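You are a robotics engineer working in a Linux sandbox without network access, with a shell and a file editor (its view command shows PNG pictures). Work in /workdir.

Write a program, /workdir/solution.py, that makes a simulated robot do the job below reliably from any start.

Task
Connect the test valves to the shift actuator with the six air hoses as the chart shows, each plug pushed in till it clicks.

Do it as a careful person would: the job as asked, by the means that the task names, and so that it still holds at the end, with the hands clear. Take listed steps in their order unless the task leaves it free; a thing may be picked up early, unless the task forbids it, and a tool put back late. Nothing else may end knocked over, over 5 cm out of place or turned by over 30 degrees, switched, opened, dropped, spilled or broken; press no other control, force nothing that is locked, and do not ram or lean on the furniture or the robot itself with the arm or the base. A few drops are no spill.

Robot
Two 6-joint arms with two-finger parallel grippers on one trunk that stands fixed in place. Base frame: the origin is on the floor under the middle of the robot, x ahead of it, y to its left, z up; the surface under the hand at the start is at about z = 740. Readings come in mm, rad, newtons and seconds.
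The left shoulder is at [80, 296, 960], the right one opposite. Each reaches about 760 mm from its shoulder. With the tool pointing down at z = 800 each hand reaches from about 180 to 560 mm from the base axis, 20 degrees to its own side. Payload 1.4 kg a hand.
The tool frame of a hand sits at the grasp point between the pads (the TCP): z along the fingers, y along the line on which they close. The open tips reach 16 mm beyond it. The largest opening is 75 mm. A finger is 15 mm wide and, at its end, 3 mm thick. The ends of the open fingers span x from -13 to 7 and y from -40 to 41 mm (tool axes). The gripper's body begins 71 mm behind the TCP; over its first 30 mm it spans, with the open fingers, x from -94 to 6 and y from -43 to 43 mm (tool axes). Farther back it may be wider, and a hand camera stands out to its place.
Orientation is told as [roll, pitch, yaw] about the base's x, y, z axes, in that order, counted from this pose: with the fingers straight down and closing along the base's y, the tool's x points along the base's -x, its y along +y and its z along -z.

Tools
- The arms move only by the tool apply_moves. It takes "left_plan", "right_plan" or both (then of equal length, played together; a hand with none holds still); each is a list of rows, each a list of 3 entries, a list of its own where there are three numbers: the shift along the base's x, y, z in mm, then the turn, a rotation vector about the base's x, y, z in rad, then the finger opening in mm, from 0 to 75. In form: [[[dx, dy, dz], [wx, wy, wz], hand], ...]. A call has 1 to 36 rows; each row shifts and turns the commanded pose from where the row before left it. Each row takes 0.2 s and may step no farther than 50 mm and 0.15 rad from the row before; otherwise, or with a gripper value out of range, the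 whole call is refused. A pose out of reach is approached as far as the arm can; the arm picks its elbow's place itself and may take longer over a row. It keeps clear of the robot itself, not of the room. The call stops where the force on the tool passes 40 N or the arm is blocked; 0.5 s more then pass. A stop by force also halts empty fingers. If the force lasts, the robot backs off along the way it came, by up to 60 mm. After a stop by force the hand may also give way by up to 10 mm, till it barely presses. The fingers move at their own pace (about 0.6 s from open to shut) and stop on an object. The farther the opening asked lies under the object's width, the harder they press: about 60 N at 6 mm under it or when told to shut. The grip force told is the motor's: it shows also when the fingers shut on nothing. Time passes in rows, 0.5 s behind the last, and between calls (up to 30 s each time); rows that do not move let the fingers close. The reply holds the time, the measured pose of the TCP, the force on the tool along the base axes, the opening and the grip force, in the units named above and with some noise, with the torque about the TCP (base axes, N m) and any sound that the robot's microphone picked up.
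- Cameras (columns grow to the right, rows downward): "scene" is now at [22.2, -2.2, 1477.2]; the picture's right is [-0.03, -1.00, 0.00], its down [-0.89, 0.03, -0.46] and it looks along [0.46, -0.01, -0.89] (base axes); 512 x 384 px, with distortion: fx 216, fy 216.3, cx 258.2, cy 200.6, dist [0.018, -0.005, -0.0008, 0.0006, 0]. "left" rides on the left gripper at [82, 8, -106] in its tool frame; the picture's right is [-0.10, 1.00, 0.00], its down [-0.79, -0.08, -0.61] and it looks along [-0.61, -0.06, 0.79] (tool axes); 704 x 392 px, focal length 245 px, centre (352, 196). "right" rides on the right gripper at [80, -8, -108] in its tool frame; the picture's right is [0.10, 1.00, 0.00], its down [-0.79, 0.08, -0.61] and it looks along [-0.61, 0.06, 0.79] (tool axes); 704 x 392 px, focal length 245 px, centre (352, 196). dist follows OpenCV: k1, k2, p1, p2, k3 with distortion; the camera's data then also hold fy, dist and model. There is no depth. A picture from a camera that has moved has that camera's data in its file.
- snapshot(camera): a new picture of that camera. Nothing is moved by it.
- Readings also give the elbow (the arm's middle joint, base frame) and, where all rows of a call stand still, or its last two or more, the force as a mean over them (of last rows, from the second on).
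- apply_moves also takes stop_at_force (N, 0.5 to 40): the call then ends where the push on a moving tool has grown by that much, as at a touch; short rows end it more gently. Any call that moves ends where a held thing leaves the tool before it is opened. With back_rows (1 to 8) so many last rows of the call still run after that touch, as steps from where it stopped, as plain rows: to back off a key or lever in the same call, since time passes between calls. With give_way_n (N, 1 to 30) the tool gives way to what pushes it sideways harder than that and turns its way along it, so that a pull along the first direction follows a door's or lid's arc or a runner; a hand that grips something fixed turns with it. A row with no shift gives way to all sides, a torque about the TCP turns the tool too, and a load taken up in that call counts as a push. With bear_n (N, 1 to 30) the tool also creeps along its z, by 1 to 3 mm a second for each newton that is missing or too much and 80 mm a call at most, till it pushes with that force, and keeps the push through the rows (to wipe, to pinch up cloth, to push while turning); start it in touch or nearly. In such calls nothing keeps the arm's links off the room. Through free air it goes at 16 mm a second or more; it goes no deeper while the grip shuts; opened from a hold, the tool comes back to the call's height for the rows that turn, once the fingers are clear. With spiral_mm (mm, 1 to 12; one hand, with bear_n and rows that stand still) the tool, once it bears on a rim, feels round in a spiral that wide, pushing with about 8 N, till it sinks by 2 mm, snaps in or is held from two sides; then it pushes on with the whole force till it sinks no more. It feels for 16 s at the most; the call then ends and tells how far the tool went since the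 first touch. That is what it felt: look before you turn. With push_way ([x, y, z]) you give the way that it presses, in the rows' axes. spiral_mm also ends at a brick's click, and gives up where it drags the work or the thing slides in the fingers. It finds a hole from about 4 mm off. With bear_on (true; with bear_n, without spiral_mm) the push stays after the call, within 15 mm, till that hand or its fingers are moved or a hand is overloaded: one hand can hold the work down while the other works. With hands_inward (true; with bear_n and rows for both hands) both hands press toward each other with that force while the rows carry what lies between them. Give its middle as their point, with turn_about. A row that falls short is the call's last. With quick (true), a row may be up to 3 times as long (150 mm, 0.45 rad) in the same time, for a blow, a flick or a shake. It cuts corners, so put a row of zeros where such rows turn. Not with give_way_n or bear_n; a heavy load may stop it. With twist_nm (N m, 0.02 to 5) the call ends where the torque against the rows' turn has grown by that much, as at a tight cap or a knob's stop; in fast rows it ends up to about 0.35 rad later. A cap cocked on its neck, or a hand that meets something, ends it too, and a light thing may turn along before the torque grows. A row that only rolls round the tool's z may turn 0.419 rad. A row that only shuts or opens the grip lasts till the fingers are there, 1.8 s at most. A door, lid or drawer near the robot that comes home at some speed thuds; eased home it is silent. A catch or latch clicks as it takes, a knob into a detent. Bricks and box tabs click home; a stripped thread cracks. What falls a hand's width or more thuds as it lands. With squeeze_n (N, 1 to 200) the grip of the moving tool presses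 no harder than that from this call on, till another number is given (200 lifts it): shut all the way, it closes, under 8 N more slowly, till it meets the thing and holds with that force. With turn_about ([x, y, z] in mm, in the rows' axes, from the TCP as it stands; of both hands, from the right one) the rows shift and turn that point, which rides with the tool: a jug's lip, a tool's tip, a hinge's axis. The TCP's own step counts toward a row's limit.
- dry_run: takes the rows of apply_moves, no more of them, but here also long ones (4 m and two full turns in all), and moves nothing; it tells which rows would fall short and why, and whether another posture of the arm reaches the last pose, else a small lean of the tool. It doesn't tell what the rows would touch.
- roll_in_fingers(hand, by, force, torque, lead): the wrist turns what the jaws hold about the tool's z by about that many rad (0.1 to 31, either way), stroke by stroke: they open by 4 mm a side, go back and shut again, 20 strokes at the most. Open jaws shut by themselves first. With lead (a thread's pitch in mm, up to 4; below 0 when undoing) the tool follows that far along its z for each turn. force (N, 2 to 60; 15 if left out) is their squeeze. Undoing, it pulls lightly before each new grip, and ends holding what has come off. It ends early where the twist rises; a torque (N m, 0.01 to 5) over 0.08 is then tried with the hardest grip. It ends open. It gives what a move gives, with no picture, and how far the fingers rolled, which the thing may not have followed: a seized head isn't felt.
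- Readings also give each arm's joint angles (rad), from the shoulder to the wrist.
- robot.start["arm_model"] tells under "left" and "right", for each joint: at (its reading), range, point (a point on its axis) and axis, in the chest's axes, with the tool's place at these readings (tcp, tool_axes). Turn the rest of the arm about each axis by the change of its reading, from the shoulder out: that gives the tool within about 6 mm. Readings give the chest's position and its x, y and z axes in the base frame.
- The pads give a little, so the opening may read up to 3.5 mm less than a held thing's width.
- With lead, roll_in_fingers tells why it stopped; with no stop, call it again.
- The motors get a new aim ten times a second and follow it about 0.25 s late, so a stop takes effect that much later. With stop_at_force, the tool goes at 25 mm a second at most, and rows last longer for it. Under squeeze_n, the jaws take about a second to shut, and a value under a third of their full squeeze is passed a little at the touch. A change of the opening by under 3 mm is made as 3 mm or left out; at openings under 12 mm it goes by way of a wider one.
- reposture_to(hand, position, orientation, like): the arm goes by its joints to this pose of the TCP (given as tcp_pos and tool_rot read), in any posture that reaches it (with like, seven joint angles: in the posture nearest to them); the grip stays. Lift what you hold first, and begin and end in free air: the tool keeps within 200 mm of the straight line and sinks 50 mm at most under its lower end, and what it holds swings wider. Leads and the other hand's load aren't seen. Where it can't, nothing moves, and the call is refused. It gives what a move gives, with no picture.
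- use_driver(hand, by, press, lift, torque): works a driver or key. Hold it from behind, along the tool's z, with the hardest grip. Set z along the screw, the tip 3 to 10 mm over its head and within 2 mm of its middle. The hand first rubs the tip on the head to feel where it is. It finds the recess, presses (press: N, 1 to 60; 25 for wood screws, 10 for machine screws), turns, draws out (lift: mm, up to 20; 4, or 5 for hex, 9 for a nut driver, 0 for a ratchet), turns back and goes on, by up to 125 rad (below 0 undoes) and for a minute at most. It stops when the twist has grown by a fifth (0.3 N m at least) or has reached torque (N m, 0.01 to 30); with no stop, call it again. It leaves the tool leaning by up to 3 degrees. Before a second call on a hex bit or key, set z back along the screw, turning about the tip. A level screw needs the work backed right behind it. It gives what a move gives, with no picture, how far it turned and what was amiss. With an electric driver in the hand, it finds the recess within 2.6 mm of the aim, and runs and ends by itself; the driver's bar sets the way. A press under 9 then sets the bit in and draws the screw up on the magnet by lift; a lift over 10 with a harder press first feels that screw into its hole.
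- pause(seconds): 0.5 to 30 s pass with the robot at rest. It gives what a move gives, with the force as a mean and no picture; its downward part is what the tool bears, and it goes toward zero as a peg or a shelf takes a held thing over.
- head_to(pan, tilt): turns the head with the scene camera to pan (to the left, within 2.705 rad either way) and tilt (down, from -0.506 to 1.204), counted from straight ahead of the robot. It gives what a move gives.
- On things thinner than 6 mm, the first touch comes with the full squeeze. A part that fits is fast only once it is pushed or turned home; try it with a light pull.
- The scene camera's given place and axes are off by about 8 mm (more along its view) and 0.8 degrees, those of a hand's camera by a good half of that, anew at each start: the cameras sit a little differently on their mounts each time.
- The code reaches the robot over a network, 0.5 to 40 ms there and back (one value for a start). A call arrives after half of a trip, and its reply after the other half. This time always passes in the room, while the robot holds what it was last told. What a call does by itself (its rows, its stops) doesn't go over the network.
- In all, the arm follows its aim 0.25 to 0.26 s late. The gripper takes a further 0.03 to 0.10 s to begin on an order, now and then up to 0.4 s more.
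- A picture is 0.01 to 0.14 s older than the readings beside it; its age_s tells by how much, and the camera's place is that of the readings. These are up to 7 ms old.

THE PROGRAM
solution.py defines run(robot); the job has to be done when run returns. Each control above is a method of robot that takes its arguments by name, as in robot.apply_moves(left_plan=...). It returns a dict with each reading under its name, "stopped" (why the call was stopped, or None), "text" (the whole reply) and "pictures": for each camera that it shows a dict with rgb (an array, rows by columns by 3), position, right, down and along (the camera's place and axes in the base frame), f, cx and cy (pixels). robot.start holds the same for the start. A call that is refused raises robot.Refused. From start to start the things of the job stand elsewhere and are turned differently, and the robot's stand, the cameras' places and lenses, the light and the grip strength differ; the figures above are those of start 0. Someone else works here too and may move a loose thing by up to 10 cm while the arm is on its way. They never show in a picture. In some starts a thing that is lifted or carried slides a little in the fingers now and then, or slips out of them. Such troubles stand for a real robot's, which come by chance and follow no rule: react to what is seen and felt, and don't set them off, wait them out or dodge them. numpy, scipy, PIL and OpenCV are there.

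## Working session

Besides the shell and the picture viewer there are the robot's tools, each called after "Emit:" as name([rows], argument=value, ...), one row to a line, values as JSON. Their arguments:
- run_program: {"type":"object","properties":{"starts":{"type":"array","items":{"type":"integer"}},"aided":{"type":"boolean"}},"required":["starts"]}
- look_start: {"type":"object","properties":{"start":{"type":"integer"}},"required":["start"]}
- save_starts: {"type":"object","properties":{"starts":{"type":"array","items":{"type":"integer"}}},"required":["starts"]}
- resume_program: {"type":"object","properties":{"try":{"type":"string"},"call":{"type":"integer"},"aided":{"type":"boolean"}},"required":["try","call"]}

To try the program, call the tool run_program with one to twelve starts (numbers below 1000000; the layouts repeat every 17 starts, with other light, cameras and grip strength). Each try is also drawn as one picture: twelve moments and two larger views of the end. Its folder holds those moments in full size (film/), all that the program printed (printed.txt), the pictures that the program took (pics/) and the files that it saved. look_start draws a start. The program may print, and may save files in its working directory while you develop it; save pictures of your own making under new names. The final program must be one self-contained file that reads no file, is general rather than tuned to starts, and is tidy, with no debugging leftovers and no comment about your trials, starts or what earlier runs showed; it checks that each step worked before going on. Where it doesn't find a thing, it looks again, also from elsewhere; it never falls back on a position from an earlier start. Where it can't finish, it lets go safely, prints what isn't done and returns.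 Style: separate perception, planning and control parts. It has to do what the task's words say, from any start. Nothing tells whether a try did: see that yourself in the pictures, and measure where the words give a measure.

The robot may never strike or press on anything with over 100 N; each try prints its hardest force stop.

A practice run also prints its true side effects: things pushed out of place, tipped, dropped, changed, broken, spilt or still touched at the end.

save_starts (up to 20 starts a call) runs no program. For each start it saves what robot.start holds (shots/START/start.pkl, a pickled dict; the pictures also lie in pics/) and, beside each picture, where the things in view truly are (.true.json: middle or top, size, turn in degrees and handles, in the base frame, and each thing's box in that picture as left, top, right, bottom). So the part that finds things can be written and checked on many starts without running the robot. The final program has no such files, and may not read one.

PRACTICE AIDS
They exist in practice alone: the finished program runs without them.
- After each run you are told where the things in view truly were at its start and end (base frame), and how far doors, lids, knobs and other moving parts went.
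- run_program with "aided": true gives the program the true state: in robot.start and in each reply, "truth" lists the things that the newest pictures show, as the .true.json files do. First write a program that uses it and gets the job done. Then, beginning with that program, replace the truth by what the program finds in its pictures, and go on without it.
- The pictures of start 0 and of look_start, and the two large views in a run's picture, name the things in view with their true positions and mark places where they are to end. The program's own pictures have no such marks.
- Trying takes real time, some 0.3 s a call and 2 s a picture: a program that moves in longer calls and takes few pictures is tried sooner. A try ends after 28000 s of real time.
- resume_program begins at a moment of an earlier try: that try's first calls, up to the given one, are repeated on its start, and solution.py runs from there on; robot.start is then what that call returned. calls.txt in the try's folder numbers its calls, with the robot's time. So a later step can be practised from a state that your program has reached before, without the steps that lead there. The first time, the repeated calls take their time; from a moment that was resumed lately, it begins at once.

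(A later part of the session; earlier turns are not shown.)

View /workdir/v/a.png

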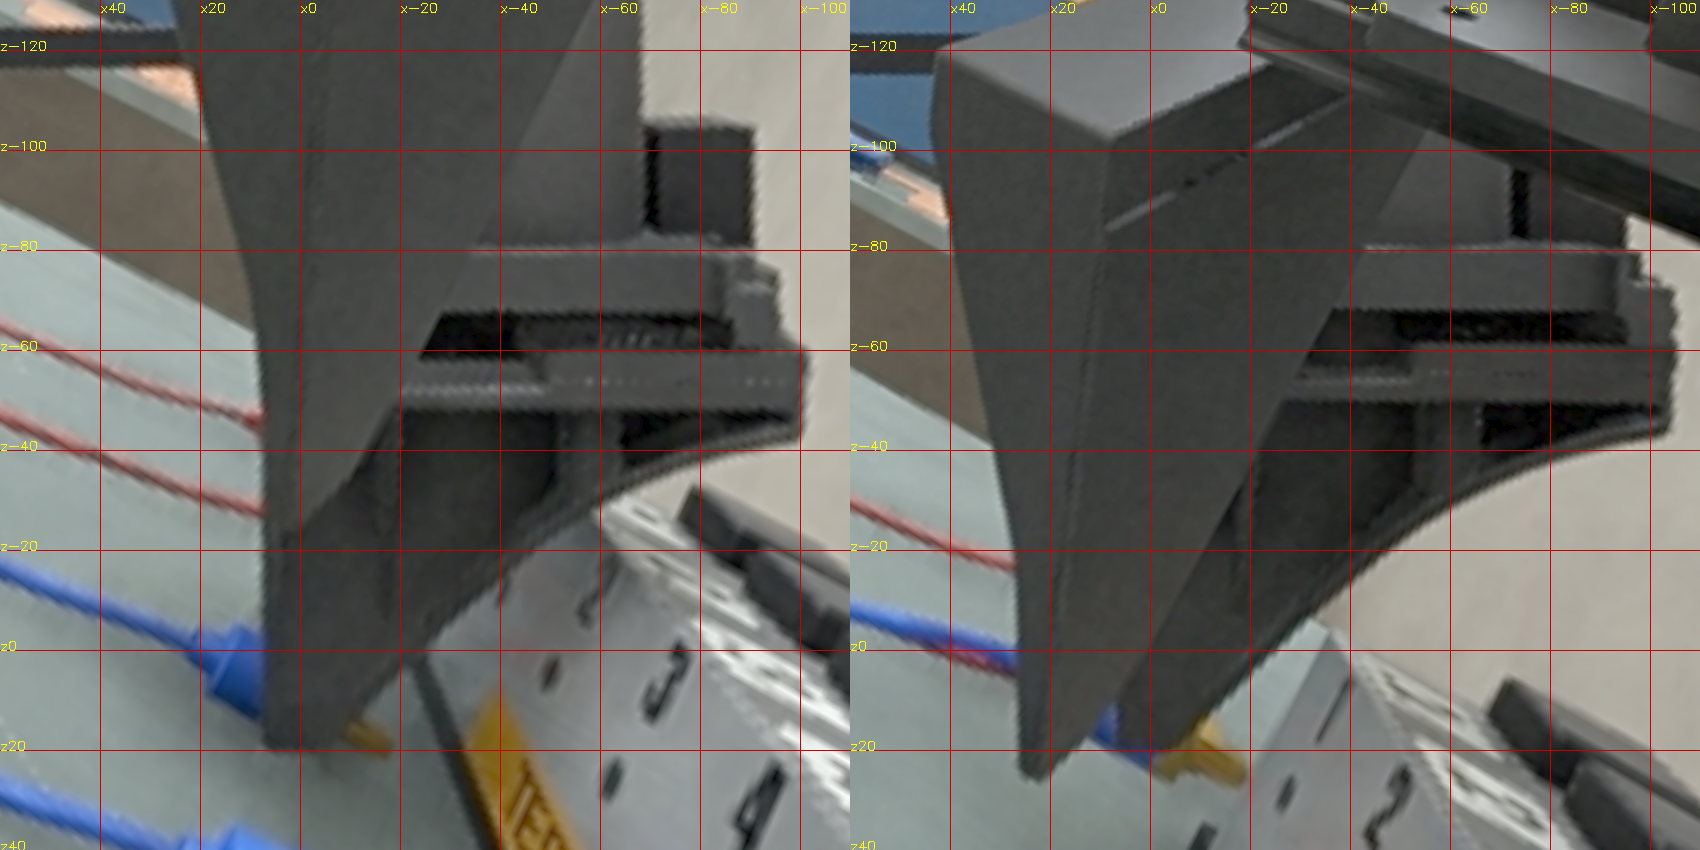

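```bash
cd /workdir; ls; ls src dev runs; cat src/a_head.py src/b_face.py src/e_arm.py
```

```text
dev
pics
runs
shots
solution.py
src
start0
v
dev:
avg.npy
ba0.py
crop.py
face0.py
face1.py
face2.py
kin0.py
kin1.py
kin2.py
mont.py
strip.py
t1.py
t2.py
t3.py
t4.py
tips.pkl
util.py
views.pkl
x1.py
x1b.py
x2b.py
x2s.py

runs:
002_start1
003_start0
004_start0
004_start1
004_start10
004_start11
004_start2
004_start3
004_start4
004_start5
004_start6
004_start7
004_start8
004_start9
005_start0
006_start0
007_start0

src:
a_head.py
b_face.py
e_arm.py
"""Connects the test valves to the shift actuator with six air hoses, as the chart shows.

Lengths are in mm, angles in rad, poses are 4x4 matrices in the base frame unless named otherwise.
The rig's frame lies on the table under the socket faces, midway between the two blocks:
x points into the sockets, y to the left, z up.
"""
from dataclasses import dataclass

import cv2
import numpy as np
from scipy import ndimage
from scipy.spatial.transform import Rotation

# ======================================================================================
# Geometry
# ======================================================================================

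HANDS = ("left", "right")
SIDE = {"left": 1, "right": -1}
TOOL_DOWN = np.diag([-1.0, 1.0, -1.0])
TABLE_Z = 740.0

VALVES = {1: 250.0, 2: 210.0, 3: 170.0, 4: 130.0, 5: 90.0, 6: 50.0}
PORTS = {"SPLIT A": -51.0, "SPLIT B": -89.0, "GEAR A": -131.0, "GEAR B": -169.0,
         "RANGE A": -211.0, "RANGE B": -249.0}
SOCKET_Z = 38.0


def unit(v):
    return np.asarray(v, float) / np.linalg.norm(v)


def turn(rotvec):
    return cv2.Rodrigues(np.asarray(rotvec, float))[0]


def rotvec_of(matrix):
    return Rotation.from_matrix(matrix).as_rotvec()


def pose(axes=np.eye(3), point=(0, 0, 0)):
    result = np.eye(4)
    result[:3, :3], result[:3, 3] = axes, point
    return result


def inverse(frame):
    return pose(frame[:3, :3].T, -frame[:3, :3].T @ frame[:3, 3])


def carry(frame, points):
    return np.asarray(points, float) @ frame[:3, :3].T + frame[:3, 3]


def nudged(frame, step):
    """The frame shifted by step[:3] and turned about its own origin by step[3:], in its parent's axes."""
    return pose(turn(step[3:]) @ frame[:3, :3], frame[:3, 3] + step[:3])


def step_between(start, end):
    return np.r_[end[:3, 3] - start[:3, 3], rotvec_of(end[:3, :3] @ start[:3, :3].T)]


def wrap(angle):
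    return (angle + np.pi) % (2 * np.pi) - np.pi


def robust_fit(misfit, start, spread, outlier, centre=None, rounds=6):
    """Gauss-Newton fit. misfit(x) is in standard deviations and counts less beyond `outlier`;
    x is drawn toward `centre` within `spread`. Returns x and the information matrix of the data."""
    x = np.array(start, float)
    spread = np.asarray(spread, float)
    centre = x.copy() if centre is None else centre
    for _ in range(rounds):
        error = misfit(x)
        slopes = np.array([(misfit(x + d) - error) / d.sum() for d in np.diag(spread * 1e-3)]).T
        weighted = slopes.T / (1 + (error / outlier) ** 2)
        information = weighted @ slopes
        change = np.linalg.solve(information + np.diag(spread ** -2), weighted @ error + (x - centre) / spread ** 2)
        x -= change
        if np.max(np.abs(change / spread)) < 1e-3:
            break
    return x, information


# ======================================================================================
# Perception
# ======================================================================================

class Picture:
    """A camera picture with the pose of its camera (x right, y down, z along the view)."""

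    def __init__(self, data):
        self.rgb = np.ascontiguousarray(data["rgb"][..., :3])
        self.gray = cv2.cvtColor(self.rgb, cv2.COLOR_RGB2GRAY).astype(np.float32)
        self.focal = np.array([data["f"], data.get("fy", data["f"])])
        self.centre = np.array([data["cx"], data["cy"]]) - 0.5
        self.radial = np.array(data.get("dist", (0, 0)), float)[:2]
        axes = np.array([data["right"], data["down"], data["along"]], float).T
        self.camera = pose(Rotation.from_matrix(axes).as_matrix(), data["position"])

    def pixels(self, points, camera=None):
        """Where points show; those behind the camera land far outside the picture."""
        local = carry(inverse(self.camera if camera is None else camera), points)
        flat = local[..., :2] / np.maximum(local[..., 2:], 1e-3)
        if self.radial.any():
            square = np.minimum((flat ** 2).sum(-1, keepdims=True), 3.0)
            flat = flat * (1 + self.radial[0] * square + self.radial[1] * square ** 2)
        return flat * self.focal + self.centre

    def rays(self, pixels):
        """Directions of view in the camera's axes, for a lens without distortion."""
        flat = (np.asarray(pixels, float) - self.centre) / self.focal
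        return np.concatenate([flat, np.ones_like(flat[..., :1])], -1)

    def holds(self, pixels, margin=0):
        height, width = self.gray.shape
        return ((pixels > margin) & (pixels < [width - 1 - margin, height - 1 - margin])).all(-1)


def sample(image, pixels, outside=0.0):
    at = np.clip(pixels, -1e4, 1e4).astype(np.float32)
    return cv2.remap(image, at[..., 0], at[..., 1], cv2.INTER_LINEAR, borderValue=(outside,) * 4)


def lettering(text, width, height, stroke):
    """The text as an ink map that just fills width by height pixels."""
    sheet = np.zeros((200, 120 * len(text) + 100), np.uint8)
    cv2.putText(sheet, text, (30, 150), cv2.FONT_HERSHEY_SIMPLEX, 4, 255, stroke, cv2.LINE_AA)
    x, y, w, h = cv2.boundingRect(sheet)
    return cv2.resize(sheet[y:y + h, x:x + w], (width, height), interpolation=cv2.INTER_AREA) / np.float32(255)


def peak_offset(before, at, after):
    return 0.5 * (before - after) / min(before - 2 * at + after, -1e-9)


@dataclass
class FaceFix:
    """A camera's pose in the rig's frame, as found from the socket faces."""
    camera: np.ndarray
    information: np.ndarray
    marks: int
    score: float


class FaceTracker:
    """Finds a hand camera's pose from the holes and the lettering on the two socket faces."""

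    SCALE, LEFT, TOP = 2.0, 320.0, 90.0
    WORDS = (("TEST", 203.2, 162.3, 11.0, 22.7), ("VALVES", 157.6, 96.8, 11.0, 22.7),
             ("SPLIT", -44.3, -95.6, 10.6, 23.8), ("GEAR", -124.2, -175.7, 10.6, 23.8),
             ("RANGE", -204.6, -255.4, 12.0, 22.4))

    def __init__(self):
        self.sockets = [*VALVES.values(), *PORTS.values()]
        self.drawing = cv2.GaussianBlur(self._draw(), (0, 0), 1.0)
        self.marks = [(y, SOCKET_Z, 7, 7) for y in self.sockets] + [(y, 58.5, 7, 8.5) for y in self.sockets]
        self.marks += [(y, 17, 11, 7) for y in (193, 172, 148, 128, 107, -57, -83, -137, -163, -217, -243)]

    def _draw(self):
        fine = 4 * self.SCALE
        sheet = np.full((int(110 * fine), int(640 * fine)), 110, np.float32)

        def box(left, right, low, high):
            return sheet[round((self.TOP - high) * fine):round((self.TOP - low) * fine),
                         round((self.LEFT - left) * fine):round((self.LEFT - right) * fine)]

        def write(text, area, tone, stroke):
            area += (tone - area) * lettering(text, *area.shape[::-1], stroke)

        box(292, -292, 2, 9)[:] = box(-33, -267, 9, 68)[:] = 25
        box(274, 26, 9, 68)[:] = 150
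        for middle in (-70, -150, -230):
            box(middle + 37, middle - 37, 9, 68)[:] = 80
        for y, name in zip(self.sockets, "123456ABABAB"):
            cv2.circle(sheet, (round((self.LEFT - y) * fine), round((self.TOP - SOCKET_Z) * fine)),
                       round(3.4 * fine), 25, -1)
            half = 3.0 if name == "1" else 4.2
            write(name, box(y + half, y - half, 50.4, 66.0), 30 if y > 0 else 200, 26)
        for text, *area in self.WORDS:
            write(text, box(*area), 40 if area[0] > 0 else 190, 18)
        return cv2.resize(sheet, None, fx=0.25, fy=0.25, interpolation=cv2.INTER_AREA)

    def _to_picture(self, picture, camera, scale, border=0):
        """Homography from the pixels of a flat view of the faces to those of the picture."""
        lens = np.diag([*picture.focal, 1.0])
        lens[:2, 2] = picture.centre
        plane = np.array([[0, 0, 0], [-1 / scale, 0, self.LEFT + border - 0.5 / scale],
                          [0, -1 / scale, self.TOP + border - 0.5 / scale]])
        plane[:, 2] -= camera[:3, 3]
        return lens @ camera[:3, :3].T @ plane

    def _flat_view(self, picture, camera, scale, border=0):
        size = (int((640 + 2 * border) * scale), int((110 + 2 * border) * scale))
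        return cv2.warpPerspective(picture.gray, self._to_picture(picture, camera, scale, border), size,
                                   flags=cv2.INTER_LINEAR | cv2.WARP_INVERSE_MAP, borderValue=-1e4)

    def _in_sight(self, camera, y):
        sight = np.array([0, y, SOCKET_Z]) - camera[:3, 3]
        return sight[0] > 0.3 * np.linalg.norm(sight) and sight @ camera[:3, 2] > 30

    def _guesses(self, picture, camera, reach, count):
        """Poses that each bring one socket's whole column onto a likely match, with that socket's y."""
        view = self._flat_view(picture, camera, 1.0, reach)
        view[view < 0] = 100
        drawing = cv2.resize(self.drawing, None, fx=1 / self.SCALE, fy=1 / self.SCALE, interpolation=cv2.INTER_AREA)
        found = []
        for y in filter(lambda y: self._in_sight(camera, y), self.sockets):
            column, row = int(self.LEFT - y - 16), int(self.TOP - 66)
            scores = cv2.matchTemplate(view[row:row + 56 + 2 * reach, column:column + 32 + 2 * reach],
                                       drawing[row:row + 56, column:column + 32], cv2.TM_CCOEFF_NORMED)
            for _ in range(2):
                _, score, _, (u, v) = cv2.minMaxLoc(scores)
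                cv2.circle(scores, (u, v), 12, -1, -1)
                wanted = np.array([0, y, SOCKET_Z]) - camera[:3, 3]
                seen = wanted - [0, u - reach, v - reach]
                found.append((score, y, nudged(camera, np.r_[0, 0, 0, np.cross(unit(seen), unit(wanted))])))
        return [(guess, y) for _, y, guess in sorted(found, key=lambda f: -f[0])[:count]]

    def _match(self, picture, camera, search, near, within):
        """The marks that show within `search` mm of their places: points, pixels and scores."""
        view = self._flat_view(picture, camera, self.SCALE)
        to_picture = self._to_picture(picture, camera, self.SCALE)
        pad = int(search * self.SCALE)
        points, pixels, scores = [], [], []
        for y, z, half_width, half_height in self.marks:
            u0, u1, v0, v1 = (round(c * self.SCALE) for c in (self.LEFT - y - half_width, self.LEFT - y + half_width,
                                                              self.TOP - z - half_height, self.TOP - z + half_height))
            window = view[v0 - pad:v1 + pad, u0 - pad:u1 + pad]
            if abs(y - near) > within or not self._in_sight(camera, y) or window.min() < 0:
                continue
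            match = cv2.matchTemplate(window, self.drawing[v0:v1, u0:u1], cv2.TM_CCOEFF_NORMED)
            _, score, _, (u, v) = cv2.minMaxLoc(match)
            if score > 0.6 and 0 < u < 2 * pad and 0 < v < 2 * pad:
                spot = to_picture @ [(u0 + u1 - 1) / 2 + u - pad + peak_offset(*match[v, u - 1:u + 2]),
                                     (v0 + v1 - 1) / 2 + v - pad + peak_offset(*match[v - 1:v + 2, u]), 1]
                points.append((0, y, z))
                pixels.append(spot[:2] / spot[2])
                scores.append(score)
        return np.array(points, float), np.array(pixels), np.array(scores)

    def _grow(self, picture, expected, spread, camera, near):
        """Fits the pose to the marks round one socket, then to more and more of them."""
        for search, within in ((5, 50), (5, 100), (4, 200), (3, 700), (2, 700)):
            points, pixels, scores = self._match(picture, camera, search, near, within)
            if len(points) < 2:
                continue
            noise = (0.15 + 1.2 * (1 - scores))[:, None] * (search / 2)
            step, information = robust_fit(
                lambda s: ((picture.pixels(points, nudged(expected, s)) - pixels) / noise).ravel(),
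                step_between(expected, camera), spread, 2.0, centre=np.zeros(6))
            camera = nudged(expected, step)
        if len(points) < 5:
            return None
        good = np.linalg.norm(picture.pixels(points, camera) - pixels, axis=1) < 1.0
        return FaceFix(camera, information, int(good.sum()), float((scores[good] ** 3).sum()))

    def locate(self, picture, expected, settled):
        """The camera's pose in the rig's frame or None; `settled` tells that `expected` is good to a few mm."""
        spread = np.repeat([4.0, 0.015] if settled else [12.0, 0.06], 3)
        guesses = self._guesses(picture, expected, *((12, 3) if settled else (50, 8)))
        fixes = [self._grow(picture, expected, spread, guess, y) for guess, y in guesses]
        best = max(filter(None, fixes), key=lambda fix: fix.score, default=None)
        return best if best and best.marks >= (6 if settled else 14) else None


FINGER_END = np.array([10.0, 38.5, 14.5])


def nominal_mount(hand):
    """The hand camera's pose in the tool frame, as built."""
    place = np.array([80.0, 8.0 * SIDE[hand], -108.0])
    along, right = unit(-place), unit([-0.1 * SIDE[hand], 1, 0])
    return pose(np.array([right, np.cross(along, right), along]).T, place)


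def find_mount(hand, pictures):
    """The hand camera's pose in the tool frame, from the wide open fingers, which stay dark in all pictures."""
    zoom, top, left = 4, 105, 235
    brightest = np.max([picture.gray for picture in pictures], 0)[top:top + 115, left:left + 234]
    brightest = cv2.resize(brightest, None, fx=zoom, fy=zoom, interpolation=cv2.INTER_CUBIC)
    dark = np.percentile(brightest, 4)
    blobs, _ = ndimage.label(brightest < dark + 0.4 * (np.median(brightest[:30 * zoom]) - dark))
    ends = []
    for roots in np.array_split(blobs[-1], 2):
        if not roots.any():
            return None
        rows, columns = np.nonzero(blobs == np.bincount(roots[roots > 0]).argmax())
        end = rows < rows.min() + 2.5 * zoom
        ends.append((np.array([columns[end].mean(), rows[end].mean()]) + 0.5) / zoom - 0.5 + [left, top])
    mount, points = nominal_mount(hand), FINGER_END * [[1, -1, 1], [1, 1, 1]]

    def misfit(shift):
        return (pictures[0].pixels(points, nudged(mount, np.r_[shift, 0, 0, 0])) - ends).ravel()

    shift, _ = robust_fit(misfit, np.zeros(3), [20] * 3, 100)
    if np.abs(misfit(shift)).max() > 2.5 or np.linalg.norm(shift) > 25:
        return None
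    return nudged(mount, np.r_[shift, 0, 0, 0])


# ======================================================================================
# Control
# ======================================================================================

class Linkage:
    """Forward and inverse kinematics of one arm."""

    JOINTS = [0, 1, 3, 4, 5, 6]

    def __init__(self, model, chest):
        self.rest, self.limits, points, axes = (np.array(model[key], float)[self.JOINTS]
                                                for key in ("at", "range", "point", "axis"))
        self.points = carry(chest, points)
        self.axes = np.array([chest[:3, :3] @ unit(axis) for axis in axes])
        self.tool = chest @ pose(Rotation.from_matrix(np.array(model["tool_axes"]).T).as_matrix(), model["tcp"])

    def _links(self, joints):
        links = [np.eye(4)]
        for point, axis, angle in zip(self.points, self.axes, joints - self.rest):
            rotation = turn(axis * angle)
            links.append(links[-1] @ pose(rotation, point - rotation @ point))
        return links

    def forward(self, joints):
        return self._links(joints)[-1] @ self.tool

    def jacobian(self, joints):
        links = self._links(joints)
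        axes = np.array([link[:3, :3] @ axis for link, axis in zip(links, self.axes)])
        points = np.array([carry(link, point) for link, point in zip(links, self.points)])
        return np.vstack([np.cross(axes, (links[-1] @ self.tool)[:3, 3] - points).T, axes.T])

    def solve(self, tool, start):
        """The joints near `start` that give this tool pose, or None."""
        joints, weights = np.array(start, float), np.repeat([0.004, 1.0], 3)
        for _ in range(40):
            error = step_between(self.forward(joints), tool) * weights
            if np.abs(error).max() < 2e-5:
                return joints
            slopes = self.jacobian(joints) * weights[:, None]
            change = np.linalg.solve(slopes.T @ slopes + 1e-5 * np.eye(6), slopes.T @ error)
            joints += change / max(1.0, np.abs(change).max() / 0.35)
        return None

    def room(self, joints):
        """How far the joints are from the nearest end of their ranges."""
        return np.min([joints - self.limits[:, 0], self.limits[:, 1] - joints])
```

```bash
cd /workdir; cat dev/x1.py dev/x1b.py dev/x2s.py dev/x2b.py; cat dev/mont.py dev/crop.py dev/strip.py
```

```text
import pickle, time
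np.set_printoptions(suppress=True,linewidth=200,precision=1)
LOG=[]
def read_pose(o,h): return pose(Rotation.from_euler('xyz',o[h+'_tool_rot']).as_matrix()@TOOL_DOWN,o[h+'_tcp_pos'])
def tool_at(p,pitch,yaw=0): return pose(turn([0,0,yaw])@turn([0,-pitch,0])@TOOL_DOWN,p)
RIG=pose(point=(515,0,740))
DEAD=np.array([5,19,18,14,12,12])*1e-3
class A:
    def __init__(s,robot,h):
        st=robot.start; s.robot=robot; s.h=h
        s.link=Linkage(st['arm_model'][h],pose(np.array(st['chest axes']).T,st['chest position']))
        s.take(st); s.cmd=read_pose(st,h); s.g=75; s.off=np.zeros(6); s.mount=nominal_mount(h); s.obs=[]; s.pics=[]
    def take(s,o):
        s.o=o; s.q=s.link.solve(read_pose(o,s.h),np.array(o[s.h+'_joint angles'])[Linkage.JOINTS])
    def rows(s,T,g,sp=35,still=2,n=None):
        d=step_between(s.cmd,T); n=n or int(max(np.linalg.norm(d[:3])/sp,np.linalg.norm(d[3:])/.12))+1
        s.cmd=T; s.g=g
        return [[list(d[:3]/n),list(d[3:]/n),g]]*n+[[[0,0,0],[0,0,0],g]]*still
    def call(s,rows,**k):
        o=s.robot.apply_moves(**{s.h+'_plan':rows},**k); s.take(o); LOG.append(('go',s.h,s.cmd,s.q,o)); return o
    def tool(s): return s.link.forward(s.q+s.off)
    def go(s,T,g=None,comp=False,ff=0,**k):
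        q=s.link.solve(T,s.q+s.off)-s.off; q0=s.q
        qc=q+(DEAD*np.clip((q-s.q)/.002,-1,1) if comp else 0)+ff
        o=s.call(s.rows(s.link.forward(qc),s.g if g is None else g,**k))
        print(s.h,'err',(s.q-q)*1e3,'lag',(qc-s.q)*1e3,'mm',step_between(T,s.tool())[:3],'F',o.get(s.h+'_mean force'),o['stopped'],o[s.h+'_gripper_width'])
        return o
    def snap(s,settled=False,use=True):
        o=s.robot.snapshot(camera=s.h); p=Picture(o['pictures'][s.h]); s.truth=o.get('truth'); s.pic=p
        exp=inverse(RIG)@s.tool()@s.mount; fix=TR.locate(p,exp,settled)
        LOG.append(('snap',s.h,o,s.q,s.off.copy(),s.mount,fix and fix.camera,s.g))
        if fix:
            print('  fix',len(LOG),fix.marks,step_between(exp,fix.camera)*[1,1,1,57,57,57])
            if use: s.obs.append((s.q,fix))
        else: print('  no fix')
        if s.g==75: s.pics.append(p)
        return fix
    def calib(s):
        m0=find_mount(s.h,s.pics); print('mount',m0[:3,3])
        def mis(x): return np.concatenate([step_between(inverse(RIG)@s.link.forward(q+x[:6])@nudged(m0,x[6:]),f.camera)*[1,1,1,200,200,200] for q,f in s.obs])
        x,_=robust_fit(mis,np.zeros(12),[.03]*6+[1]*3+[.008]*3,3); s.off=x[:6]; s.mount=nudged(m0,x[6:]); print('calib',x*np.r_[[1e3]*6,1,1,1,[1e3]*3],mis(x).std())
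TR=FaceTracker()
def plugs(a,col): return [t for t in (a.truth['things'] if isinstance(a.truth,dict) else a.truth) if t['name']==col+' hose plug']
def survey(robot):
    L,R=A(robot,'left'),A(robot,'right')
    R.go(tool_at([300,-480,1000],0))
    for a in(L,R):
        s=SIDE[a.h]
        for p,pi,ya in(([400,190*s,930],.15,0),([450,250*s,870],.6,-.3*s),([450,120*s,860],.6,0.1*s)):
            a.go(tool_at(p,pi,ya)); a.snap()
        a.calib(); a.go(tool_at([380,350*s,920],.4))
    return L,R
def show(a):
    print('   truth',[(t['centre'],t['yaw'],t['tilt']) for t in plugs(a,'blue')][0])
def run(robot):
  try:
    L,R=survey(robot); P=.5
    R.go(tool_at([440,30,850],.75,1.0))
    L.go(tool_at([430,220,850],P),32); L.snap(True)
    t=max(plugs(L,'blue'),key=lambda t:t['centre'][1]); yaw=np.radians(t['yaw']+90); c=np.array(t['centre'])-11*np.array([np.cos(yaw),np.sin(yaw),0])
    L.go(tool_at(c+[0,0,45],P,yaw),comp=True); L.snap(True); L.calib()
    L.go(tool_at(c+[0,0,25],P,yaw),comp=True); L.snap(True)
    L.go(tool_at(c+[0,0,13],P,yaw),comp=True); L.snap(True); R.snap(True)
    o=L.call(L.rows(L.cmd,0,still=4)); print(o['text']); L.snap(True); show(L)
    L.go(tool_at(c+[-20,0,50],P,yaw),comp=True); L.snap(True); show(L)
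    for x in(440,460,465,470,472):
        L.go(tool_at([x,250,791],P,0),comp=True); L.snap(True); show(L)
    R.go(tool_at([470,100,830],.6,1.0)); R.snap(True)
    print(L.o['text'])
  finally: pickle.dump((robot.start,LOG),open('log.pkl','wb'))
MODEL={'left': {'at': [0.19984, 0.12182, 0.0, 1.65928, 1.35926, 1.57446, 0.19513], 'range': [[-2.58309, 3.01942], [-1.53589, 2.05949], [0.0, 0.0], [0.03491, 3.05433], [-1.53589, 1.53589], [0.03491, 3.10669], [-2.05949, 2.05949]], 'point': [[60.0, 300.0, -40.9], [79.6, 296.0, 0.0], [79.6, 296.0, 0.0], [111.0, 289.6, 262.0], [358.2, 239.6, 269.6], [397.0, 231.7, 195.6], [358.3, 239.7, 160.3]], 'axis': [[0.0, 0.0, -1.0], [0.1985, 0.9801, 0.0], [0.0, 0.0, 0.0], [0.1985, 0.9801, 0.0], [0.1985, 0.9801, 0.0], [0.9801, -0.1985, 0.0011], [-0.0018, -0.0035, 1.0]], 'slides': [False, False, False, False, False, False, False], 'tcp': [314.5, 240.4, 29.2], 'tool_axes': [[-1.0, 0.0047, -0.0018], [0.0047, 1.0, 0.0035], [0.0018, 0.0035, -1.0]]}, 'right': {'at': [-0.43389, 0.10455, 0.0, 1.68791, 1.35333, 1.57621, -0.42377], 'range': [[-2.58309, 3.01942], [-1.53589, 2.05949], [0.0, 0.0], [0.03491, 3.05433], [-1.53589, 1.53589], [0.03491, 3.10669], [-2.05949, 2.05949]], 'point': [[60.0, -300.0, -40.9], [78.2, -308.4, 0.0], [78.2, -308.4, 0.0], [103.2, -320.0, 262.6], [332.0, -426.0, 267.2], [367.5, -442.5, 193.1], [331.5, -426.0, 157.9]], 'axis': [[0.0, 0.0, 1.0], [0.4204, 0.9074, 0.0], [0.0, 0.0, 0.0], [0.4204, 0.9074, 0.0], [0.4204, 0.9074, 0.0], [-0.9074, 0.4204, 0.0041], [-0.006, -0.0031, -1.0]], 'slides': [False, False, False, False, False, False, False], 'tcp': [286.7, -425.9, 27.2], 'tool_axes': [[-0.9999, 0.0101, 0.006], [0.0101, 0.9999, -0.0032], [-0.006, -0.0031, -1.0]]}}
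CMD=np.array([[-0.8711859282460568, -0.01989748298806212, 0.4905499875943669, 479.67145998836816], [-0.032778660367212636, 0.9993063386569206, -0.017679391178728535, 250.26860771788526], [-0.4898579363959242, -0.031481608740259674, -0.8712336935640143, 790.1881485554777], [0.0, 0.0, 0.0, 1.0]])
OFF=np.array([0.00911899348122951, 0.002656846989815639, -0.0006461328401364992, 0.0027868898333528705, 0.031430157071839354, -0.013660028443471518])
MOUNT=np.array([[-0.1017256218181781, -0.790953043881999, -0.6033615667570361, 71.43117945150586], [0.9948124723618472, -0.08100573342463288, -0.06153223533763947, 9.16976739737415], [-0.00020663739821987328, -0.6064910168552687, 0.7950903117098382, -105.0759540642902], [0.0, 0.0, 0.0, 1.0]])

def resume(robot):
    robot.start['arm_model']=MODEL; a=A(robot,'left'); a.cmd=CMD; a.off=OFF; a.mount=MOUNT; a.g=0; return a
def brief(a):
    o=a.o; print('   t',o['time_s'],'tool',step_between(tool_at([0,0,0],.5),a.tool())*[1,1,1,57,57,57],'F',o['left_ft_force'],o['left_ft_torque'],[l for l in o['text'].split('\n') if not l.startswith(('left','right','chest','head','time'))])
K=np.array([80,80,80,10,10,10.])
def run(robot):
    L=resume(robot); Z=[[0,0,0],[0,0,0],0]
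    T=L.tool(); T=nudged(T,np.r_[7,3,-2,0,0,0]); L.go(T,comp=True); L.snap(True); show(L)
    for dx,F in((4,0),(8,0),(12,0),(16,0),(16,3),(16,6),(16,9),(16,12),(16,16),(16,20),(16,25)):
        W=nudged(T,np.r_[dx,0,0,0,0,0]); q=L.link.solve(W,L.q+L.off)
        ff=L.link.jacobian(q)[0]*F/1000/K
        L.go(W,comp=True,ff=ff); brief(L)
        if dx<16 or F in(0,6,12,25): L.snap(True); show(L)
    L.go(W); brief(L); L.snap(True); show(L)
    L.call([[[0,0,0],[0,0,0],30]]*3); brief(L); L.snap(True); show(L)
import sys,cv2,numpy as np
# mont.py out cols scale [rot] files...
out,cols,sc=sys.argv[1],int(sys.argv[2]),float(sys.argv[3]); fs=sys.argv[4:]
ims=[]
for f in fs:
    im=cv2.imread(f)
    if im.shape[1]==704: im=im[::-1,::-1].copy()
    im=cv2.resize(im,None,fx=sc,fy=sc,interpolation=cv2.INTER_CUBIC if sc>1 else cv2.INTER_AREA)
    cv2.putText(im,f.split('/')[-1][:-4],(4,16),0,.55,(0,255,255),1)
    ims.append(im)
H=max(i.shape[0] for i in ims);W=max(i.shape[1] for i in ims)
ims=[cv2.copyMakeBorder(i,0,H-i.shape[0],0,W-i.shape[1],0) for i in ims]
while len(ims)%cols: ims.append(np.zeros_like(ims[0]))
cv2.imwrite(out,np.vstack([np.hstack(ims[i:i+cols]) for i in range(0,len(ims),cols)]))
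import sys,cv2,numpy as np
# crop.py out file x0 y0 x1 y1 scale  (coordinates in the upright (rotated) picture)
out,f=sys.argv[1:3]; x0,y0,x1,y1,s=map(int,sys.argv[3:8])
im=cv2.imread(f)
if im.shape[1]==704: im=im[::-1,::-1]
c=cv2.resize(im[y0:y1,x0:x1],None,fx=s,fy=s,interpolation=cv2.INTER_CUBIC)
for x in range((x0+19)//20*20,x1,20):
    X=int((x-x0+.5)*s); cv2.line(c,(X,0),(X,8),(0,0,255),1); cv2.putText(c,str(x),(X-12,20),0,.4,(0,0,255),1)
for y in range((y0+19)//20*20,y1,20):
    Y=int((y-y0+.5)*s); cv2.line(c,(0,Y),(8,Y),(0,0,255),1); cv2.putText(c,str(y),(10,Y+4),0,.4,(0,0,255),1)
cv2.imwrite(out,c)
import sys,cv2,numpy as np
# strip.py out cols scale x0 y0 x1 y1 files...   (upright coordinates)
out=sys.argv[1]; cols,s,x0,y0,x1,y1=map(int,sys.argv[2:8]); ims=[]
for f in sys.argv[8:]:
    im=cv2.resize(cv2.imread(f)[::-1,::-1][y0:y1,x0:x1],None,fx=s,fy=s,interpolation=cv2.INTER_CUBIC); cv2.putText(im,f.split('/')[-1][:-4],(4,14),0,.5,(0,255,255),1); ims.append(im)
while len(ims)%cols: ims.append(ims[0]*0)
cv2.imwrite(out,np.vstack([np.hstack(ims[i:i+cols]) for i in range(0,len(ims),cols)]))
```

```bash
cd /workdir; ls runs/005_start0/pics runs/007_start0/pics; cat runs/007_start0/printed.txt | head -60; cat runs/005_start0/calls.txt | tail -30; python dev/mont.py v/m.png 2 1 runs/005_start0/pics/0{33,36,38,44}_left.png 2>&1 | tail -1
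```

```text
runs/005_start0/pics:
000_left.json
000_left.png
000_right.json
000_right.png
000_scene.json
000_scene.png
003_left.json
003_left.png
006_left.json
006_left.png
008_left.json
008_left.png
012_right.json
012_right.png
015_right.json
015_right.png
017_right.json
017_right.png
023_left.json
023_left.png
025_left.json
025_left.png
027_left.json
027_left.png
029_left.json
029_left.png
030_right.json
030_right.png
033_left.json
033_left.png
035_left.json
035_left.png
037_left.json
037_left.png
039_left.json
039_left.png
042_left.json
042_left.png
044_left.json
044_left.png
046_left.json
046_left.png
048_right.json
048_right.png

runs/007_start0/pics:
049_left.json
049_left.png
051_left.json
051_left.png
054_left.json
054_left.png
056_left.json
056_left.png
058_left.json
058_left.png
062_left.json
062_left.png
065_left.json
065_left.png
070_left.json
070_left.png
072_left.json
072_left.png
075_left.json
075_left.png
left err [ 3.8 -0.3 -1.5  4.4  2.1 -0.9] lag [ -8.8  19.3 -16.5   9.6 -14.1 -11.1] mm [-0.5 -1.2  0.2] F [-4.1, -0.11, 0.56] None 14.7
  fix 2 14 [-0.5 -2.1  0.4 -0.  -0.2  0.2]
   truth ([490.0, 249.0, 778.0], -91.0, 90)
left err [ 1.1 -3.1  0.9  1.8 -5.4 -0.8] lag [ -6.1  22.1 -18.9  12.2  -6.6  -0.7] mm [-0.4 -1.3  0.8] F [-4.35, -0.3, 1.28] None 14.7
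   t 43.9 tool [484.5 251.6 791.5  -0.3  -0.3  -0.2] F [-4.8, 0.1, 0.4] [0.0, -0.02, -0.01] []
  fix 4 13 [-0.7 -2.3  0.3 -0.  -0.2  0.2]
   truth ([494.0, 248.0, 779.0], -91.0, 90)
left err [ 2.4 -1.4 -0.9 17.9  1.8  2.3] lag [ -7.4  20.4 -17.1  -3.9  10.2  -4.3] mm [-3.6 -0.4 -0.5] F [-4.42, -0.22, 1.14] None 14.7
   t 45.2 tool [485.3 252.5 790.1   0.1   0.6   0.1] F [-3.9, -0.8, 0.9] [-0.02, -0.11, -0.01] []
  fix 6 13 [-0.6 -2.1  0.4 -0.2 -0.1 -0. ]
   truth ([494.0, 249.0, 777.0], -91.0, 89)
left err [ 1.9  1.7  5.6 20.6 -6.9 -0.9] lag [ -6.9  17.3 -23.6 -34.6  -5.1 -11.1] mm [-7.4 -1.  -3.8] F [-5.89, -0.12, 1.54] None 14.7
   t 46.5 tool [485.5 251.9 786.9  -0.2   1.3  -0.3] F [-5.3, -0.1, 1.6] [0.0, -0.07, 0.09] []
  fix 8 14 [-0.6 -2.1  0.4  0.  -0.1  0. ]
   truth ([494.0, 249.0, 774.0], -91.0, 89)
left err [ 2.6 -0.1 14.9 21.6 -3.4  0.2] lag [ -7.6  19.1 -32.9 -35.6  15.4  -0.9] mm [-10.9  -0.4  -5.5] F [-7.43, -0.23, 1.61] None 14.7
   t 47.9 tool [486.  252.5 785.1   0.    1.8  -0.2] F [-7.4, -0.9, 1.6] [0.0, -0.05, -0.03] []
  fix 10 14 [-0.9 -2.3  0.6 -0.1 -0.1 -0. ]
   truth ([494.0, 249.0, 772.0], -91.0, 88)
left err [ 2.7 -1.9 13.4 22.  -2.1  0.1] lag [  -9.5   -3.4  -45.9 -105.    19.2   -1.5] mm [-10.1  -0.3  -4.4] F [-8.15, -0.23, -0.82] None 14.7
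   t 49.2 tool [486.8 252.6 786.2   0.1   1.6  -0.2] F [-9.1, 0.0, -0.7] [-0.01, -0.03, -0.02] []
left err [ 3.   0.2 10.1 22.1 -2.4  1.2] lag [ -11.5    5.5  -57.1 -174.2   24.7   -2. ] mm [-9.2 -0.6 -4.4] F [-12.76, -0.05, 1.08] None 14.7
   t 50.4 tool [487.7 252.3 786.2   0.    1.5  -0.1] F [-13.4, 1.1, 1.0] [-0.02, 0.02, -0.04] []
  fix 13 14 [-2.1 -1.9  0.1 -0.1  0.2 -0.1]
   truth ([494.0, 249.0, 772.0], -91.0, 88)
left err [ 2.8 -2.   9.9 18.5 -1.3  1.5] lag [ -13.1  -19.1  -71.4 -239.6   28.8   -8.6] mm [-7.9 -0.5 -3.2] F [-13.57, -0.76, -1.21] None 14.7
   t 52.0 tool [489.  252.4 787.4   0.1   1.2  -0.1] F [-14.3, -0.7, -0.4] [0.02, 0.05, -0.01] []
left err [ 2.7 -0.7  9.5 15.7 -1.1  1.4] lag [ -14.8   -5.9  -85.6 -305.8   29.4  -10.5] mm [-7.3 -0.5 -3.4] F [-16.88, -0.45, 0.78] None 14.7
   t 53.1 tool [489.6 252.4 787.2   0.1   1.1  -0.1] F [-17.7, 0.7, 1.4] [-0.01, 0.09, 0.01] []
  fix 16 14 [-3.3 -1.8  0.  -0.1  0.6 -0.1]
   truth ([494.0, 249.0, 772.0], -91.0, 88)
left err [ 3.  -0.8  9.7 29.3 -4.5  0.7] lag [ -17.4  -25.9 -105.1 -411.4   38.5   -8.8] mm [-10.6  -0.8  -4.4] F [-20.52, -0.46, -0.25] stopped in row 4 (left hand): the arm was blocked; the commanded pose is now the measured one 14.7
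   t 55.1 tool [486.3 252.1 786.2  -0.    1.9  -0.2] F [-0.2, 0.2, -0.3] [0.0, 0.02, 0.01] ['stops so far: 1', 'stopped in row 4 (left hand): the arm was blocked; the commanded pose is now the measured one']
left err [  1.2 -34.7  30.6  12.4   0.    2.5] lag [ -17.9   -0.1 -145.3 -486.6   46.6   -6.6] mm [-9.   0.5  5.1] F [2.77, -0.86, -2.49] None 14.7
   t 56.5 tool [487.9 253.4 795.7  -0.    0.2   0.1] F [3.0, -0.5, -3.1] [0.03, 0.1, 0.01] ['stops so far: 1']
left err [  0.4 -87.9  65.9  -6.1  -2.5   0.3] lag [ -18.1   54.4 -204.8 -583.1   45.5  -12.2] mm [-10.    0.6  18.5] F [-0.53, -0.39, -3.73] None 14.7
   t 57.8 tool [487.  253.5 809.2  -0.3  -1.9  -0. ] F [-0.9, -1.0, -3.1] [-0.01, 0.09, 0.0] ['stops so far: 1']
  fix 20 14 [-2.6 -1.8 -0.9 -0.   0.3  0.1]
   truth ([494.0, 250.0, 794.0], -91.0, 91)
left err [ 10.1 119.5 -80.6 270.2  -6.8   0.8] lag [ -10.1 -119.5   80.6 -270.2    6.8   -0.8] mm [-55.4   1.5 -39. ] F [-3.68, 2.42, 31.17] None 14.7
   t 60.3 tool [441.6 254.4 751.7   1.8  17.2  -0.6] F [-3.7, 3.0, 31.4] [0.05, -0.38, 0.08] ['stops so far: 1']
  fix 22 12 [ 5.2 -0.7  8.1 -0.  -1.6  0.6]
   truth ([455.0, 254.0, 749.0], -91.0, 81)
   t 61.8 tool [440.7 256.6 748.    2.2  17.6  -0.7] F [-0.3, 3.3, 29.2] [-0.32, 0.0, -0.02] ['stops so far: 1']
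  fix 24 11 [ 5.2 -0.7  7.4  0.  -1.7  0.6]
   truth ([454.0, 254.0, 748.0], -90.0, 90)
12 16.0 s snapshot
13 18.1 s apply_moves
14 18.2 s snapshot
15 21.3 s apply_moves
16 24.6 s apply_moves
17 26.5 s apply_moves
18 26.6 s snapshot
19 28.3 s apply_moves
20 28.3 s snapshot
21 29.7 s apply_moves
22 29.8 s snapshot
23 31.1 s apply_moves
24 31.1 s snapshot
25 31.3 s snapshot
26 33.2 s apply_moves
27 33.2 s snapshot
28 34.7 s apply_moves
29 34.7 s snapshot
30 36.1 s apply_moves
31 36.1 s snapshot
32 37.4 s apply_moves
33 37.4 s snapshot
34 38.7 s apply_moves
35 38.8 s snapshot
36 40.1 s apply_moves
37 40.1 s snapshot
38 41.4 s apply_moves
39 41.4 s snapshot
40 43.1 s apply_moves
41 43.2 s snapshot
AttributeError: 'NoneType' object has no attribute 'shape'
```

View /workdir/start0/pics/000_scene.png

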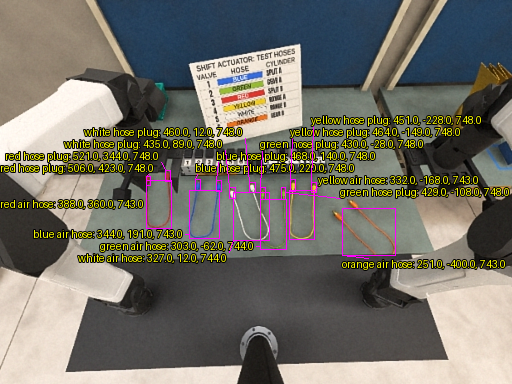

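```bash
cd /workdir; python dev/mont.py v/m.png 2 1 runs/005_start0/pics/0{23,29,33,46,30,48}_*.png; python dev/strip.py v/s.png 4 4 320 170 400 270 runs/007_start0/pics/0{49,51,54,56}_left.png runs/005_start0/pics/0{33,37,39,46}_left.png
```

```text
(no output)
```

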